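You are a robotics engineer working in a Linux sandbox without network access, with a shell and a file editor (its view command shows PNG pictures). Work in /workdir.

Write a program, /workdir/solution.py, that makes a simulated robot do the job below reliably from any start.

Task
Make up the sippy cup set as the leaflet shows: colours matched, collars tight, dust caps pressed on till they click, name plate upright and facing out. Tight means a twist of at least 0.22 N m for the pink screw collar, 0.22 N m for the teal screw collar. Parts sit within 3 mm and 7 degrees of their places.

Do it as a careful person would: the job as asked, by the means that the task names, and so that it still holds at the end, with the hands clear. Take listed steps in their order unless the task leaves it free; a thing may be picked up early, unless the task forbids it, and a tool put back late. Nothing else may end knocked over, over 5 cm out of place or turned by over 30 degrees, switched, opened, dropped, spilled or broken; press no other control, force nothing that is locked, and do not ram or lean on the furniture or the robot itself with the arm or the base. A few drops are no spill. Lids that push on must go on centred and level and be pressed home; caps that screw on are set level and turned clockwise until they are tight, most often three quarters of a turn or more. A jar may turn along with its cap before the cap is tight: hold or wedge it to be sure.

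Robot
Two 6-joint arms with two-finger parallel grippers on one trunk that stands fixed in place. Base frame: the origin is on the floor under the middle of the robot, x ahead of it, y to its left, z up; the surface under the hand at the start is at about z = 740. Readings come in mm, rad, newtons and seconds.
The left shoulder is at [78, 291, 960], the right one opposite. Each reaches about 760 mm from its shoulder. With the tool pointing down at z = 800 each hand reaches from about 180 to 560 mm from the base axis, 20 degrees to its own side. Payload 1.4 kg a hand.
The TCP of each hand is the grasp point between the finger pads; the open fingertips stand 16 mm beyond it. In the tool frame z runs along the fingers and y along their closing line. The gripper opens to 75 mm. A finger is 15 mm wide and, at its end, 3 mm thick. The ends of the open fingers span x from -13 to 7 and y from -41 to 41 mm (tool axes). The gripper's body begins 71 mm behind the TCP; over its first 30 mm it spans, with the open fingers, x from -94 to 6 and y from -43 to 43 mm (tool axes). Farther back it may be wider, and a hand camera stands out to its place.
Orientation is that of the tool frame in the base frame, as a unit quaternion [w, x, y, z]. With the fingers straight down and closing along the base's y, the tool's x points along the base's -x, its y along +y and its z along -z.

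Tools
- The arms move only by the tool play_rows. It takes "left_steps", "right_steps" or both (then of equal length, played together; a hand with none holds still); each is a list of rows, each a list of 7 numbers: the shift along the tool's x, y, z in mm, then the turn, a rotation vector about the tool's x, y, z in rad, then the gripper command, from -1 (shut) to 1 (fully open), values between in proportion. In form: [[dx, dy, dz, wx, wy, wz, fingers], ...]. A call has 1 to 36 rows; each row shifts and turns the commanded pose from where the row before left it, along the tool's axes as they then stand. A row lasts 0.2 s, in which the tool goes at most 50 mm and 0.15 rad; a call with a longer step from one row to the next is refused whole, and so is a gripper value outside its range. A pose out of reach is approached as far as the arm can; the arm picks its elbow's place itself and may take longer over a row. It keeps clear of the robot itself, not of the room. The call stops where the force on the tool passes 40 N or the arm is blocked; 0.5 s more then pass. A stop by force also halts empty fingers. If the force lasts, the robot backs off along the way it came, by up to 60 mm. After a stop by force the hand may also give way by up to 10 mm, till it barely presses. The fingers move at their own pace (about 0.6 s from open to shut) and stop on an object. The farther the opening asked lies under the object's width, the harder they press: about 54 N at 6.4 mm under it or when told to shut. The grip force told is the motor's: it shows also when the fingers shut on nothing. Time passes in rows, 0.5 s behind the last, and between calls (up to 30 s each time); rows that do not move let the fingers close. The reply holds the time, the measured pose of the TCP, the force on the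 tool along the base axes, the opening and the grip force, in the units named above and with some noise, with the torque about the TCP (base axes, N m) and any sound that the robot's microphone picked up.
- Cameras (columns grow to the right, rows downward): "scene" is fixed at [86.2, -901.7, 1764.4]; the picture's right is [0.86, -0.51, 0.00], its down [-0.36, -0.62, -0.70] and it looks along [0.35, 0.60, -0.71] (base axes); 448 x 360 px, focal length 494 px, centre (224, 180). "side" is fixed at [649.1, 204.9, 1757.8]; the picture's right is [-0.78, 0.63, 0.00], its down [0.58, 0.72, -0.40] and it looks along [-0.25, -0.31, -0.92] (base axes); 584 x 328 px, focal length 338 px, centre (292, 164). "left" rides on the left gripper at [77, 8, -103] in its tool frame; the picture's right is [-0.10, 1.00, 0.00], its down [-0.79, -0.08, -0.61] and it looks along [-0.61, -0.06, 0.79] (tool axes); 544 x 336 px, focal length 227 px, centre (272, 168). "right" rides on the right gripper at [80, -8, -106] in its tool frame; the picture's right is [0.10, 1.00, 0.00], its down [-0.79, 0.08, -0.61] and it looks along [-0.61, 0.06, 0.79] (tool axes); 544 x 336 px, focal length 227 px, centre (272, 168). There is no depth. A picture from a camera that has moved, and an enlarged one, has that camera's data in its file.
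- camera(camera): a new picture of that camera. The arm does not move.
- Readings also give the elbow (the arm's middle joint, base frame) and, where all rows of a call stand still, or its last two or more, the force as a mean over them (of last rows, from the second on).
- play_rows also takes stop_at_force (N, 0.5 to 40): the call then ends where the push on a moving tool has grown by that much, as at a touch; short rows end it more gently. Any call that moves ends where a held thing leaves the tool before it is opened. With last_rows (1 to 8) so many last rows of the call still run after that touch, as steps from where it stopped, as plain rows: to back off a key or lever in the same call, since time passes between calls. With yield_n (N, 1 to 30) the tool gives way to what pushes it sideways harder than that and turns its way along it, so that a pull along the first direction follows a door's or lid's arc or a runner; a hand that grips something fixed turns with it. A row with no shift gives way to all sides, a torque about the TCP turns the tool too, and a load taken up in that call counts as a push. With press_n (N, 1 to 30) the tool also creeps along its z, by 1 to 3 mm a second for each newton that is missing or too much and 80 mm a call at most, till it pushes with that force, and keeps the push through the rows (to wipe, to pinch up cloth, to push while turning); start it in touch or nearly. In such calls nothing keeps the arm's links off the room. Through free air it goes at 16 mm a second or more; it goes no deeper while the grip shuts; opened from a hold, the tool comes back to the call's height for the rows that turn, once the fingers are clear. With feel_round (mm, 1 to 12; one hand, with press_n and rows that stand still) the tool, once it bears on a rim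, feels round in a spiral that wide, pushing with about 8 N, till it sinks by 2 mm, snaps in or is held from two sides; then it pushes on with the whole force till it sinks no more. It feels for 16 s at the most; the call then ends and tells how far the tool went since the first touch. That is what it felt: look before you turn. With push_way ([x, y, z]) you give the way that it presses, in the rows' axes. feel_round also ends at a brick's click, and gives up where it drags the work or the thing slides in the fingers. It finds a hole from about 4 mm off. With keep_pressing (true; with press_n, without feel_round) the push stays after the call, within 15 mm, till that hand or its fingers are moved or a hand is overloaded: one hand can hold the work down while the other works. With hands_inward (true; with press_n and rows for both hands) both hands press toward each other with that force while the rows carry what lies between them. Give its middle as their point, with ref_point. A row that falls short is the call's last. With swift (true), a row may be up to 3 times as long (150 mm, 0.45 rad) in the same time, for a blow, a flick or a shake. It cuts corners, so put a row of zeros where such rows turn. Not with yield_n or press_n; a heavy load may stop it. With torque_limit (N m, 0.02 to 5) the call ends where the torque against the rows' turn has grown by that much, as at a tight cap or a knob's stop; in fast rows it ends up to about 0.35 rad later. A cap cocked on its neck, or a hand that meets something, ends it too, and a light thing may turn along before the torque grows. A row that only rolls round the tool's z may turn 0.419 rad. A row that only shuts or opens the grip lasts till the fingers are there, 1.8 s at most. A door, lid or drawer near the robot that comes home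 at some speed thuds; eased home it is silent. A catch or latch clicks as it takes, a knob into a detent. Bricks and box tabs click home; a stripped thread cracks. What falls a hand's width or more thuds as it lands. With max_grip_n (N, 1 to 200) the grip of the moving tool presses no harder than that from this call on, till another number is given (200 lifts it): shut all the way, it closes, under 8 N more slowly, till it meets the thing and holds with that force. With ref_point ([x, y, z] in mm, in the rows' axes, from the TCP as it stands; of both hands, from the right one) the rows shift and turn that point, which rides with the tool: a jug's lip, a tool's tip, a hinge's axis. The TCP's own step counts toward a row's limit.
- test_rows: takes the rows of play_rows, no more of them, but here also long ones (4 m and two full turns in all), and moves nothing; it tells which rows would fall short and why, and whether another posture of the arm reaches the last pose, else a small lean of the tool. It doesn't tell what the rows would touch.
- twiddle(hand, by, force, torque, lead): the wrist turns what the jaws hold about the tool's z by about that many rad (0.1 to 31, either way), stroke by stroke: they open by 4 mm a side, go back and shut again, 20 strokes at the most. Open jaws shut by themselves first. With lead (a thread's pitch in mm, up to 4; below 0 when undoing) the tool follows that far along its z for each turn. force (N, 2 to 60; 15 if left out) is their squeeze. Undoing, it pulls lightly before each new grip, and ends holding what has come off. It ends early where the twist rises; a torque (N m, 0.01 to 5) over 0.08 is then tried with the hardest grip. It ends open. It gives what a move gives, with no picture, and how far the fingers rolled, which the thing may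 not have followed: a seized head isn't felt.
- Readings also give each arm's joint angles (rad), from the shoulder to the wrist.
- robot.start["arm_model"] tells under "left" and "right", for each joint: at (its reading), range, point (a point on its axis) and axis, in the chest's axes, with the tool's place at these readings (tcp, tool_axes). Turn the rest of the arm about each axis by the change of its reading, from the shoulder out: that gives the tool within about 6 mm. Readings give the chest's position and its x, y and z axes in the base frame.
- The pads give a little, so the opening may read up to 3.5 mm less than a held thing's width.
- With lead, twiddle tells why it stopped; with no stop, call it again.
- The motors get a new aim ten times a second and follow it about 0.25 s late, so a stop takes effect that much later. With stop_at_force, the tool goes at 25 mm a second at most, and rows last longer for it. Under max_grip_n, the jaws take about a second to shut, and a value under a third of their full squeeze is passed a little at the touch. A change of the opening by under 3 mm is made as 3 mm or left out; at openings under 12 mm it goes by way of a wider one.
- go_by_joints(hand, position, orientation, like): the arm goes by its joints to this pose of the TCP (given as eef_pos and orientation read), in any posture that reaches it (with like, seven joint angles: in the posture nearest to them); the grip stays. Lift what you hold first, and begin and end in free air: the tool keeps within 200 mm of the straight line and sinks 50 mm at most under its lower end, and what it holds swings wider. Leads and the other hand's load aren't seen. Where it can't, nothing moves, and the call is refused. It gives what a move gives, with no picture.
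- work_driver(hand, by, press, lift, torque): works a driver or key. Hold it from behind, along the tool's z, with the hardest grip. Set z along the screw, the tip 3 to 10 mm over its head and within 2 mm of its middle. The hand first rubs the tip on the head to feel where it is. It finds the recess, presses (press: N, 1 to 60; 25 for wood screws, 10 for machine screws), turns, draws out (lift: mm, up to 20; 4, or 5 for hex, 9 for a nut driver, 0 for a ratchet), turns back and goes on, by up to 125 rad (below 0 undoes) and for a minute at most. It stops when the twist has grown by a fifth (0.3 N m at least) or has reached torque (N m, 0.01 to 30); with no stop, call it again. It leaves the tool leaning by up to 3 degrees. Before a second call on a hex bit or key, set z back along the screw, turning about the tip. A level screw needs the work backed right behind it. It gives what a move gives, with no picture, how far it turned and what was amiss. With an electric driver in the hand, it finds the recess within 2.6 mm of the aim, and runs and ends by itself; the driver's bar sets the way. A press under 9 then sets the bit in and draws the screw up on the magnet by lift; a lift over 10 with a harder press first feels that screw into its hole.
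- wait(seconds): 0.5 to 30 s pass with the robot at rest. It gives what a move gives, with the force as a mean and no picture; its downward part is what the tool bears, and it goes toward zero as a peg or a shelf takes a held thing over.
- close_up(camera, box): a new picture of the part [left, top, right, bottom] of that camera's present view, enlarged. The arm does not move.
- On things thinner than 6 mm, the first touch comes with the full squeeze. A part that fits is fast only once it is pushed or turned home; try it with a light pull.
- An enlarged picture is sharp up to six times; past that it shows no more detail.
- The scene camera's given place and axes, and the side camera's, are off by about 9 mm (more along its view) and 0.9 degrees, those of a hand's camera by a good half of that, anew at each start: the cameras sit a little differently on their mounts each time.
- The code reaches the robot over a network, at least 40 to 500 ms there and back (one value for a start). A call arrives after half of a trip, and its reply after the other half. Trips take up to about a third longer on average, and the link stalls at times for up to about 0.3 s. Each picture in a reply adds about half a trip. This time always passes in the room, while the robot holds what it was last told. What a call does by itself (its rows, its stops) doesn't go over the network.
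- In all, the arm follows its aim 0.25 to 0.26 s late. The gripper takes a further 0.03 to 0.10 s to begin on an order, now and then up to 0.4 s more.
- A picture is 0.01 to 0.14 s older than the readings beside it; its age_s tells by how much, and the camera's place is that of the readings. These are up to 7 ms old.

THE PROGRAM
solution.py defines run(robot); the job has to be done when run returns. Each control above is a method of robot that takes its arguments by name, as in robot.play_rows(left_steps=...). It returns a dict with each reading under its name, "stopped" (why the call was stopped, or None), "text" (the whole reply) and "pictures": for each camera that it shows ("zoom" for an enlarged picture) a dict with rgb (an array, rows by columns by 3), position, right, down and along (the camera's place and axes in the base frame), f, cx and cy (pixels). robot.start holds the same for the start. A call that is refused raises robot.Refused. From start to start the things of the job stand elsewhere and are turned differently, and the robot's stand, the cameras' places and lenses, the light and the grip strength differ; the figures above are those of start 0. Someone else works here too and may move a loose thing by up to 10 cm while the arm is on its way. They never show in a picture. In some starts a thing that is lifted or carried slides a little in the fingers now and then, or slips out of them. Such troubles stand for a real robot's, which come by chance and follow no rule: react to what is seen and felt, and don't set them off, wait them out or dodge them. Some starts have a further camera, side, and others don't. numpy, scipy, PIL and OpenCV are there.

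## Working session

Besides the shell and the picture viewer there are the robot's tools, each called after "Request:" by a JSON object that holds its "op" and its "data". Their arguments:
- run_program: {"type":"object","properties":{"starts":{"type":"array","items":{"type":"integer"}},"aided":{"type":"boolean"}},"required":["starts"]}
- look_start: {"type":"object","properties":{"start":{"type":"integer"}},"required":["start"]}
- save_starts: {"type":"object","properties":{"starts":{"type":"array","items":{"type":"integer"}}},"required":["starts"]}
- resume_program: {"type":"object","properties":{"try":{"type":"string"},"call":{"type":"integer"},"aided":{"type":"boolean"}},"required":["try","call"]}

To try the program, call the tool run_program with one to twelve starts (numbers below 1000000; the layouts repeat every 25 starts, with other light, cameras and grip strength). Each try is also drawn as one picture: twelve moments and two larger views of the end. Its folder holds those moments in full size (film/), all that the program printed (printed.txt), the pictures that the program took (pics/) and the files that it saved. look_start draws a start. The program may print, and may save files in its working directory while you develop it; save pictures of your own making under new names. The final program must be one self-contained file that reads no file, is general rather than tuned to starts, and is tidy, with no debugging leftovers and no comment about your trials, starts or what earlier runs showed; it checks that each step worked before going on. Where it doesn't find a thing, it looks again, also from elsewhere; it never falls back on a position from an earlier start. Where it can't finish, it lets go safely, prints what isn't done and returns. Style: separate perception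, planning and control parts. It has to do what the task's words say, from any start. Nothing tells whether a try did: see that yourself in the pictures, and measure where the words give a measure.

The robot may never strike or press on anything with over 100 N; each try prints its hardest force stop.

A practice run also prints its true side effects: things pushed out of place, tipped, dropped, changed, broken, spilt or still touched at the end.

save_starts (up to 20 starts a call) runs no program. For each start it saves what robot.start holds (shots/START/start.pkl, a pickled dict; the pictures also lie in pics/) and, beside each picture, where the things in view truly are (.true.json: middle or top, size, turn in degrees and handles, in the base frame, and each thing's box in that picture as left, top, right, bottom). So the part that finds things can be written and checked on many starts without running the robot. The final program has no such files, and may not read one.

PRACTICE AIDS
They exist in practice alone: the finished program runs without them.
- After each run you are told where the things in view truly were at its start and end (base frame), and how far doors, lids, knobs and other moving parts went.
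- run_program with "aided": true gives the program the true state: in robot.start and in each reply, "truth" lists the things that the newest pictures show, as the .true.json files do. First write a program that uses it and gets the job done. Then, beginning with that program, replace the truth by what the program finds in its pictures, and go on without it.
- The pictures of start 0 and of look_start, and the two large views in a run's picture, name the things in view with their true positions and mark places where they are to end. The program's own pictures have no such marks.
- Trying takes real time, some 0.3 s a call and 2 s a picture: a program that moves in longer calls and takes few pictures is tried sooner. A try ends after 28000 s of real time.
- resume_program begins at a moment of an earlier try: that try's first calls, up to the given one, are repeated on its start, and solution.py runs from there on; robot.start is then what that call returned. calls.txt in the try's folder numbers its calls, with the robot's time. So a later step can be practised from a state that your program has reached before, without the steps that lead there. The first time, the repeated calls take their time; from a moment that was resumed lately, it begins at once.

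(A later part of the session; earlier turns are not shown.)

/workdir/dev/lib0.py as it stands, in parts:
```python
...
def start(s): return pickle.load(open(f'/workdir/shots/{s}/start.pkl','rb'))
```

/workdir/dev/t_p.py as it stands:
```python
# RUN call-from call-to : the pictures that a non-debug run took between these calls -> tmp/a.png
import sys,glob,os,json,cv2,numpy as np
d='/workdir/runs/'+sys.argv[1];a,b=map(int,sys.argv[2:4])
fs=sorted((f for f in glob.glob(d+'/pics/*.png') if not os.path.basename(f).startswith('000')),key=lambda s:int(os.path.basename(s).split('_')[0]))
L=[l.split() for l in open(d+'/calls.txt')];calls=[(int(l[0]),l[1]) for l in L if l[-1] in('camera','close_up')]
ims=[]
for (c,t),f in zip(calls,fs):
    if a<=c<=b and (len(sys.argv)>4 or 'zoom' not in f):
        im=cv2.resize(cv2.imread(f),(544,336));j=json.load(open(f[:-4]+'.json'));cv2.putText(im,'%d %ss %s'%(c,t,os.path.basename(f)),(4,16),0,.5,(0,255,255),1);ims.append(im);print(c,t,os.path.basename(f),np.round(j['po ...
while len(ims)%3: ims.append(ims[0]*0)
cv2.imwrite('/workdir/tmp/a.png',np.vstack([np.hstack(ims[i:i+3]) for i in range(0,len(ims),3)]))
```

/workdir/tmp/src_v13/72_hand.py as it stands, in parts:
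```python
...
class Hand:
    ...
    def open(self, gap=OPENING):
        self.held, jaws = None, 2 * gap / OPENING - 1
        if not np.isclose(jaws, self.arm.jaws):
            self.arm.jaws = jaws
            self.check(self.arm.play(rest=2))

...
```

Request:
{"op": "resume_program", "data": {"try": "043_start253", "call": 319}}

```text
start 253: the program ran to its end; ended at 532 s after 0 calls; force stops 0; side effects: none; picture: runs/045_start253/film.png
truly, at the start (base frame, mm): bamboo gift stand middle [536.0, -165.0, 762.0], turned -90.0 degrees; pink sippy cup middle [589.0, 43.0, 804.0], turned -112.0 degrees; pink handle ring middle [569.0, 439.0, 766.0], turned 179.0 degrees; drinking spout middle [608.0, 262.0, 763.0], turned -92.0 degrees; teal sippy cup middle [543.0, 125.0, 804.0], turned -90.0 degrees; teal handle ring middle [423.0, 189.0, 779.0], turned -90.0 degrees; drinking spout middle [508.0, 336.0, 767.0], turned 53.0 degrees; name plate middle [415.0, -235.0, 772.0], turned -90.0 degrees; pink screw collar middle [448.0, 68.0, 759.0], turned 60.0 degrees; pink dust cap middle [501.0, 211.0, 766.0], turned 44.0 degrees; teal screw collar middle [423.0, -20.0, 759.0], turned 90.0 degrees; teal dust cap middle [389.0, -117.0, 766.0], turned -149.0 degrees; wooden block middle [423.0, 189.0, 776.0], turned -90.0 degrees; wooden block middle [423.0, 337.0, 776.0], turned -90.0 degrees; black kit board middle [485.0, 35.0, 751.0], turned -90.0 degrees; yellow t-shirt middle [671.0, -531.0, 778.0], its own corners (two of the hem, then the upper outer ends) [[575.0, -563.0, 747.0], [667.0, -566.0, 745.0], [740.0, -603.0, 748.0], [637.0, -435.0, 745.0]], the middle of its top edge [766.0, -490.0, 755.0], 23% lying open
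truly, at the end (base frame, mm): bamboo gift stand middle [535.0, -165.0, 762.0], turned -90.0 degrees; pink sippy cup middle [543.0, -97.0, 816.0], turned -69.0 degrees; pink handle ring middle [543.0, -97.0, 829.0], turned 90.0 degrees; drinking spout middle [606.0, 245.0, 763.0], turned -91.0 degrees; teal sippy cup middle [543.0, -233.0, 816.0], turned -88.0 degrees; teal handle ring middle [542.0, -233.0, 829.0], turned -94.0 degrees; drinking spout middle [542.0, -233.0, 883.0], turned 40.0 degrees; name plate middle [415.0, -235.0, 772.0], turned -90.0 degrees; pink screw collar middle [448.0, 68.0, 759.0], turned 60.0 degrees; pink dust cap middle [501.0, 211.0, 766.0], turned 44.0 degrees; teal screw collar middle [423.0, -20.0, 759.0], turned 90.0 degrees; teal dust cap middle [389.0, -117.0, 766.0], turned -149.0 degrees; wooden block middle [423.0, 337.0, 776.0], turned -90.0 degrees; wooden block middle [423.0, 189.0, 776.0], turned -90.0 degrees; black kit board middle [485.0, 35.0, 751.0], turned -90.0 degrees; dishtowel middle [712.0, 627.0, 765.0], its own corners [[715.0, 756.0, 745.0], [643.0, 618.0, 747.0], [772.0, 512.0, 745.0], [775.0, 640.0, 761.0]], 22% lying open
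clock: 531.8
left_eef_pos: [633.0, 279.2, 817.4]
left_orientation: [0.294, 0.421, 0.823, -0.241]
left_contact_force: [-3.2, 7.7, 26.7]
left_moment: [0.18, 0.51, 0.24]
left_finger_gap: 42.9
left_grip_force: 0.1
left_joint angles: [-0.112, 1.377, 0.0, 0.332, 1.152, 0.834, -0.949]
left_elbow: [336.8, 330.9, 1010.9]
left hand out of reach, approached as far as the arm can: row 1 (row 1: the arm can't take that pose from this posture; short by 7.0 mm and 0.052 rad)
right_eef_pos: [232.3, -430.4, 1002.6]
right_orientation: [0.004, 0.241, 0.97, 0.004]
right_contact_force: [-0.3, 0.2, 0.0]
right_moment: [0.0, -0.04, 0.01]
right_finger_gap: 43.2
right_grip_force: 0.0
right_joint angles: [-0.627, -0.051, 0.0, 1.784, 1.403, 1.56, -0.14]
right_elbow: [65.9, -304.1, 1223.9]
left joints allow a turn about the tool's z of: [1.047, 0.0]
chest position: [-0.5, -0.1, 959.9]
chest axes: [[1.0, 0.0, 0.0005], [0.0, 1.0, 0.0001], [-0.0005, -0.0001, 1.0]]
stopped None
```

```bash
cd /workdir; cp tmp/solution_v13.py solution.py; md5sum solution.py; ls runs | tail -3
```

```text
728ad127f81e3b34e31f7ebb97daf3b2  solution.py
043_start259
044_start253
045_start253
```

```bash
cd /workdir; python3 - <<'E'
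L=[l.split() for l in open('/workdir/runs/043_start253/calls.txt')]
for a,b in((1030,1060),(1076,1102)):
    print(' '.join('%s%s:%.1f'%(L[i][3][0],L[i][0],float(L[i][1])-float(L[i-1][1])) for i in range(a,b)));print()
E
grep -h "force" runs/042_*/log.txt | grep -v max_grip | head -5 | cut -c1-250; python3 dev/t_p.py 043_start253 1075 1105
```

```text
p1031:1.9 p1032:1.1 p1033:1.0 c1034:0.2 c1035:0.5 p1036:2.0 p1037:1.5 p1038:1.3 p1039:1.3 p1040:1.3 p1041:1.3 p1042:1.1 p1043:1.2 c1044:0.2 c1045:0.5 p1046:1.9 p1047:1.1 p1048:1.1 p1049:1.0 p1050:1.1 p1051:1.1 c1052:0.2 c1053:0.5 p1054:2.1 p1055:1.0 p1056:1.1 p1057:1.1 p1058:1.1 p1059:1.1 p1060:1.1

p1077:2.3 p1078:1.1 c1079:0.2 c1080:0.4 p1081:1.8 p1082:1.1 p1083:1.0 p1084:1.1 p1085:1.1 p1086:1.1 p1087:1.1 p1088:1.1 p1089:1.1 p1090:1.1 p1091:1.1 p1092:1.1 p1093:1.1 p1094:1.5 p1095:1.9 p1096:6.8 p1097:7.3 p1098:1.1 p1099:1.3 c1100:0.2 c1101:0.3 p1102:2.2

1075 1582.5 1132_right.png [ 436. -302. 1060.]
1079 1586.5 1136_right.png [ 451. -290. 1015.]
1100 1621.9 1157_left.png [494. 394. 821.]
1103 1624.6 1160_left.png [498. 357. 792.]
```

```bash
cd /workdir; cat > solution.py <<'E'
def run(robot):
    print([l for l in robot.start['text'].split('\n') if 'force' in l or 'heard' in l or 'pos' in l or 'stop' in l], robot.start.get('stopped'))
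E
python3 - <<'E'
L=[l.split() for l in open('/workdir/runs/043_start253/calls.txt')]
print(' '.join('%s%s:%.1f'%(L[i][3][0],L[i][0],float(L[i][1])-float(L[i-1][1])) for i in range(1155,len(L))))
E
```

```text
p1156:1.9 c1157:0.2 c1158:1.1 p1159:6.9 p1160:4.9 p1161:1.1 c1162:0.2 c1163:1.1 p1164:2.3 c1165:0.2 c1166:0.5 p1167:1.9 p1168:1.1 p1169:1.1 p1170:1.1 p1171:1.1 p1172:1.1 p1173:1.5 p1174:1.9 p1175:3.2 p1176:1.5 c1177:0.2 c1178:1.4 p1179:5.6 c1180:0.2 c1181:2.1 p1182:7.9
```

Request:
{"op": "resume_program", "data": {"try": "043_start253", "call": 1093}}

```text
start 253: the program ran to its end; ended at 1602 s after 0 calls; force stops 1, the hardest at 40 N; side effects: cups dome teal is still touched; picture: runs/046_start253/film.png
truly, at the start (base frame, mm): bamboo gift stand middle [536.0, -165.0, 762.0], turned -90.0 degrees; pink sippy cup middle [589.0, 43.0, 804.0], turned -112.0 degrees; pink handle ring middle [569.0, 439.0, 766.0], turned 179.0 degrees; drinking spout middle [608.0, 262.0, 763.0], turned -92.0 degrees; teal sippy cup middle [543.0, 125.0, 804.0], turned -90.0 degrees; teal handle ring middle [423.0, 189.0, 779.0], turned -90.0 degrees; drinking spout middle [508.0, 336.0, 767.0], turned 53.0 degrees; name plate middle [415.0, -235.0, 772.0], turned -90.0 degrees; pink screw collar middle [448.0, 68.0, 759.0], turned 60.0 degrees; pink dust cap middle [501.0, 211.0, 766.0], turned 44.0 degrees; teal screw collar middle [423.0, -20.0, 759.0], turned 90.0 degrees; teal dust cap middle [389.0, -117.0, 766.0], turned -149.0 degrees; wooden block middle [423.0, 189.0, 776.0], turned -90.0 degrees; wooden block middle [423.0, 337.0, 776.0], turned -90.0 degrees; black kit board middle [485.0, 35.0, 751.0], turned -90.0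 degrees; yellow t-shirt middle [671.0, -531.0, 778.0], its own corners (two of the hem, then the upper outer ends) [[575.0, -563.0, 747.0], [667.0, -566.0, 745.0], [740.0, -603.0, 748.0], [637.0, -435.0, 745.0]], the middle of its top edge [766.0, -490.0, 755.0], 23% lying open
truly, at the end (base frame, mm): bamboo gift stand middle [544.0, -162.0, 762.0], turned -90.0 degrees; pink sippy cup middle [552.0, -94.0, 816.0], turned 112.0 degrees; pink handle ring middle [552.0, -94.0, 829.0], turned -90.0 degrees; drinking spout middle [552.0, -93.0, 883.0], turned 41.0 degrees; teal sippy cup middle [552.0, -230.0, 816.0], turned 98.0 degrees; teal handle ring middle [552.0, -230.0, 829.0], turned 90.0 degrees; drinking spout middle [552.0, -231.0, 883.0], turned -138.0 degrees; name plate middle [504.0, -162.0, 784.0], turned -90.0 degrees; pink screw collar middle [552.0, -94.0, 871.0], turned 22.0 degrees; pink dust cap middle [502.0, 212.0, 766.0], turned 44.0 degrees; teal screw collar middle [552.0, -230.0, 871.0], turned 50.0 degrees; teal dust cap middle [552.0, -230.0, 894.0], turned -171.0 degrees; wooden block middle [424.0, 338.0, 776.0], turned -90.0 degrees; black kit board middle [487.0, 36.0, 751.0], turned -90.0 degrees; sippy cup leaflet middle [840.0, -78.0, 873.0], turned -73.0 degrees; t-shirt basket middle [673.0, -520.0, 775.0], turned -90.0 degrees
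['left_eef_pos: [228.4, 430.1, 1006.2]', 'left_contact_force: [-0.3, 0.6, -0.5]', 'left_grip_force: 0.1', 'right_eef_pos: [553.9, -227.1, 928.5]', 'right_contact_force: [-2.3, 0.0, 13.5]', 'right_grip_force: 7.9', 'chest position: [-0.4, 0.1, 959.9]', 'heard: snap', 'stops so far: 1, the hardest at 40 N'] None
```

```bash
cd /workdir; cp solution.py tmp/probe.py; cp tmp/solution_v13.py solution.py; md5sum solution.py
```

```text
728ad127f81e3b34e31f7ebb97daf3b2  solution.py
```

```bash
cd /workdir; cat > solution.py <<'E'
def run(robot):
    print([l for l in robot.start['text'].split('\n') if l.startswith('left') or 'heard' in l or 'stop' in l], robot.start.get('stopped'))
E
```

```text
(no output)
```

Request:
{"op": "resume_program", "data": {"try": "043_start253", "call": 320}}

```text
start 253: the program ran to its end; ended at 534 s after 0 calls; force stops 1, the hardest at 40 N; side effects: none; picture: runs/047_start253/film.png
truly, at the start (base frame, mm): bamboo gift stand middle [536.0, -165.0, 762.0], turned -90.0 degrees; pink sippy cup middle [589.0, 43.0, 804.0], turned -112.0 degrees; pink handle ring middle [569.0, 439.0, 766.0], turned 179.0 degrees; drinking spout middle [608.0, 262.0, 763.0], turned -92.0 degrees; teal sippy cup middle [543.0, 125.0, 804.0], turned -90.0 degrees; teal handle ring middle [423.0, 189.0, 779.0], turned -90.0 degrees; drinking spout middle [508.0, 336.0, 767.0], turned 53.0 degrees; name plate middle [415.0, -235.0, 772.0], turned -90.0 degrees; pink screw collar middle [448.0, 68.0, 759.0], turned 60.0 degrees; pink dust cap middle [501.0, 211.0, 766.0], turned 44.0 degrees; teal screw collar middle [423.0, -20.0, 759.0], turned 90.0 degrees; teal dust cap middle [389.0, -117.0, 766.0], turned -149.0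 degrees; wooden block middle [423.0, 189.0, 776.0], turned -90.0 degrees; wooden block middle [423.0, 337.0, 776.0], turned -90.0 degrees; black kit board middle [485.0, 35.0, 751.0], turned -90.0 degrees; yellow t-shirt middle [671.0, -531.0, 778.0], its own corners (two of the hem, then the upper outer ends) [[575.0, -563.0, 747.0], [667.0, -566.0, 745.0], [740.0, -603.0, 748.0], [637.0, -435.0, 745.0]], the middle of its top edge [766.0, -490.0, 755.0], 23% lying open
truly, at the end (base frame, mm): bamboo gift stand middle [535.0, -165.0, 762.0], turned -90.0 degrees; pink sippy cup middle [542.0, -97.0, 816.0], turned -69.0 degrees; pink handle ring middle [543.0, -97.0, 829.0], turned 90.0 degrees; drinking spout middle [606.0, 245.0, 763.0], turned -91.0 degrees; teal sippy cup middle [543.0, -233.0, 816.0], turned -88.0 degrees; teal handle ring middle [542.0, -233.0, 829.0], turned -94.0 degrees; drinking spout middle [542.0, -233.0, 883.0], turned 40.0 degrees; name plate middle [415.0, -235.0, 772.0], turned -90.0 degrees; pink screw collar middle [448.0, 68.0, 759.0], turned 60.0 degrees; pink dust cap middle [501.0, 211.0, 766.0], turned 44.0 degrees; teal screw collar middle [423.0, -20.0, 759.0], turned 90.0 degrees; teal dust cap middle [389.0, -117.0, 766.0], turned -149.0 degrees; wooden block middle [423.0, 337.0, 776.0], turned -90.0 degrees; wooden block middle [423.0, 189.0, 776.0], turned -90.0 degrees; black kit board middle [485.0, 35.0, 751.0], turned -90.0 degrees; dishtowel middle [712.0, 627.0, 765.0], its own corners [[715.0, 756.0, 745.0], [643.0, 618.0, 747.0], [772.0, 512.0, 745.0], [775.0, 640.0, 761.0]], 22% lying open
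['left_eef_pos: [607.0, 278.0, 784.3]', 'left_orientation: [0.252, 0.401, 0.834, -0.283]', 'left_contact_force: [-29.9, -4.4, 0.1]', 'left_moment: [0.01, -0.04, -0.02]', 'left_finger_gap: 43.2', 'left_grip_force: 0.1', 'left_joint angles: [-0.122, 1.389, 0.0, 0.435, 1.166, 0.808, -0.956]', 'left_elbow: [337.8, 333.9, 1007.9]', "left joints allow a turn about the tool's z of: [1.047, 0.0]", 'stops so far: 1, the hardest at 40 N', 'stopped in row 1 (left hand): the force on the tool passed its limit at 40 N (the readings are from after the stop); the commanded pose is now the measured one'] stopped in row 1 (left hand): the force on the tool passed its limit at 40 N (the readings are from after the stop); the commanded pose is now the measured one
```

```bash
cd /workdir; cp solution.py tmp/probe.py; cp tmp/solution_v13.py solution.py; md5sum solution.py
```

```text
728ad127f81e3b34e31f7ebb97daf3b2  solution.py
```

```bash
cd /workdir
for r in runs/0{25,26,27,28,30,37,38,39,42,43}_*; do grep -H "slipped\|swung\|stopped short" $r/printed.txt; done | sed 's#runs/##; s#/printed.txt:Taking stock##' | sort | uniq -c; ls -d runs/0{25,26,27,28,30,37,38,39,42,43}_* | wc -l; echo; grep -l "out of reach" runs/0{37,38,39,42}_*/log.txt; grep -h "leaves the tool\|left the tool\|held thing" runs/0{25,26,27,30,37,38,39,42}_*/log.txt | cut -c1-200 | head -20
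```

```text
      1 025_start129: the teal ring has swung round in the fingers.
      1 026_start148: the left arm stopped short.
      5 027_start159: the right arm stopped short.
      1 027_start164: the pink ring slipped out of the fingers.
      1 037_start201: the plate has swung round in the fingers.
      1 039_start226: the pink cup has swung round in the fingers.
      1 043_start251: the pink cup slipped out of the fingers.
      1 043_start253: the left arm stopped short.
      1 043_start255: the pink cup slipped out of the fingers.
120

[245]     play_rows l 28  [ 520.8 -191.9  947. ] F [-5.6  4.9 -2.1] M [-0.01, -0.06, 0.01] gap 25.5 0.0 stopped in row 26 (left hand): the held thing left the tool; the commanded pose is now the measu
```

```bash
cd /workdir; python3 - <<'E'
for r in('251','255'):
    L=[l.split() for l in open('/workdir/runs/043_start%s/calls.txt'%r)]
    s=''.join({'play_rows':'p','camera':'c','close_up':'z'}.get(l[3],'?') for l in L)
    for i in range(0,300,100): print(r,i+1,L[i][1],s[i:i+100])
E
```

```text
251 1 3.7 ppcpcpcpcpcpcppcpcpcpcpcpcppczppczpppppczppczppczpppczpczppppppczpppczppczppczpppppczpppppcpcpcpcpcp
251 101 173.3 cppcpcpcpcpcpcpczpczppppppczppppczppppczpppppppczpppppppczppppppczpppczppczppppczppppczppczpczppczpp
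251 201 299.8 pppppczpczpppppppczpppppppppczppczppczpczpppppppczpppczppczpppppppczpppppppczpppczppczppczppppppczpp
255 1 2.3 ppcpcpcpcpcpcppcpcpcpcpcpcppczppczppppppczpczpppppczpppczpppczppppppczppczpczppczppppczpppppcpcpcpcp
255 101 197.7 cpcppcpcpcpcpcpcpczpczppppczppczpppczppppppczpppppczpppczpczppczppppczpczpczppczppczppppppczpczppppp
255 201 354.4 ppppppppczpppczppppczppczppppczppczpczpppczpczppppppppczpppczppczpczppppczppczppppczppczpppppppczppp
```

```bash
cd /workdir; python3 dev/t_p.py 043_start251 74 102 >/dev/null; cp tmp/a.png tmp/a0.png; python3 dev/t_p.py 043_start255 72 100 >/dev/null; python3 -c "
import cv2,numpy as np
a,b=cv2.imread('tmp/a0.png'),cv2.imread('tmp/a.png');print(a.shape,b.shape)
cv2.imwrite('tmp/b.png',cv2.resize(np.vstack([a[:672],b[:672]]),None,fx=.8,fy=.8,interpolation=cv2.INTER_AREA))"; sed -n 82,92p runs/043_start251/calls.txt | tr '\n' ';'; echo;  sed -n 80,94p runs/043_start255/calls.txt | tr '\n' ';'
```

```text
(1008, 1632, 3) (1008, 1632, 3)
82 142.1 s play_rows;83 143.1 s play_rows;84 143.2 s camera;85 143.3 s close_up;86 145.9 s play_rows;87 148.1 s play_rows;88 150.3 s play_rows;89 154.6 s play_rows;90 157.2 s play_rows;91 157.3 s camera;92 159.7 s play_rows;
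80 159.9 s camera;81 162.3 s close_up;82 163.9 s play_rows;83 166.2 s play_rows;84 167.5 s play_rows;85 168.6 s play_rows;86 168.7 s camera;87 169.0 s close_up;88 172.3 s play_rows;89 173.8 s play_rows;90 176.0 s play_rows;91 181.3 s play_rows;92 184.1 s play_rows;93 184.3 s camera;94 186.9 s play_rows;
```

View /workdir/tmp/b.png

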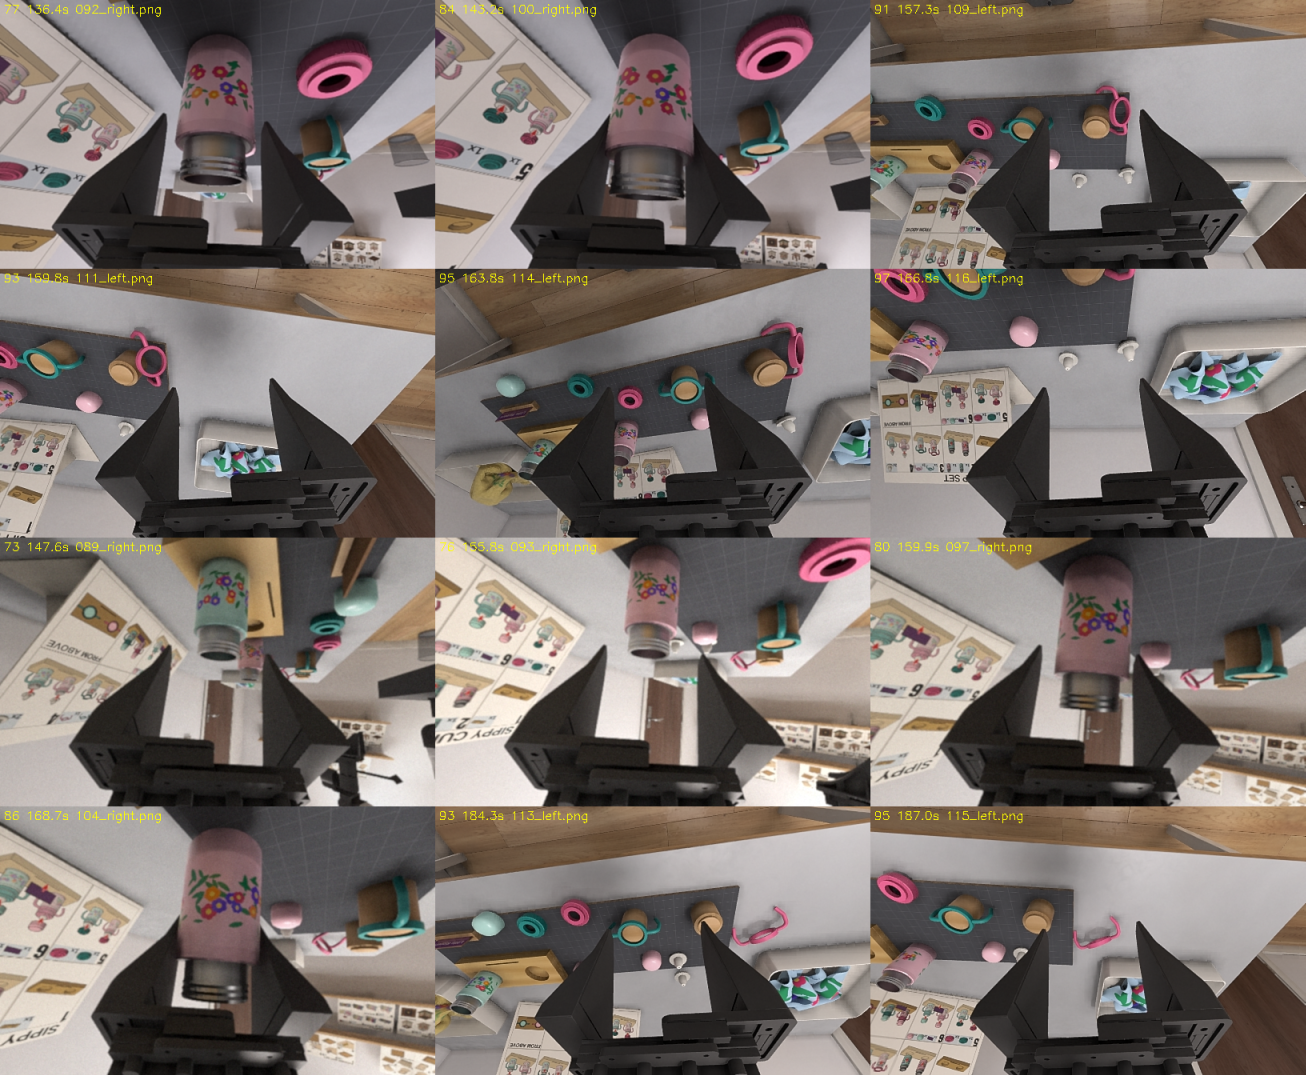

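```bash
cd /workdir; md5sum solution.py tmp/solution_v13.py
```

```text
728ad127f81e3b34e31f7ebb97daf3b2  solution.py
728ad127f81e3b34e31f7ebb97daf3b2  tmp/solution_v13.py
```

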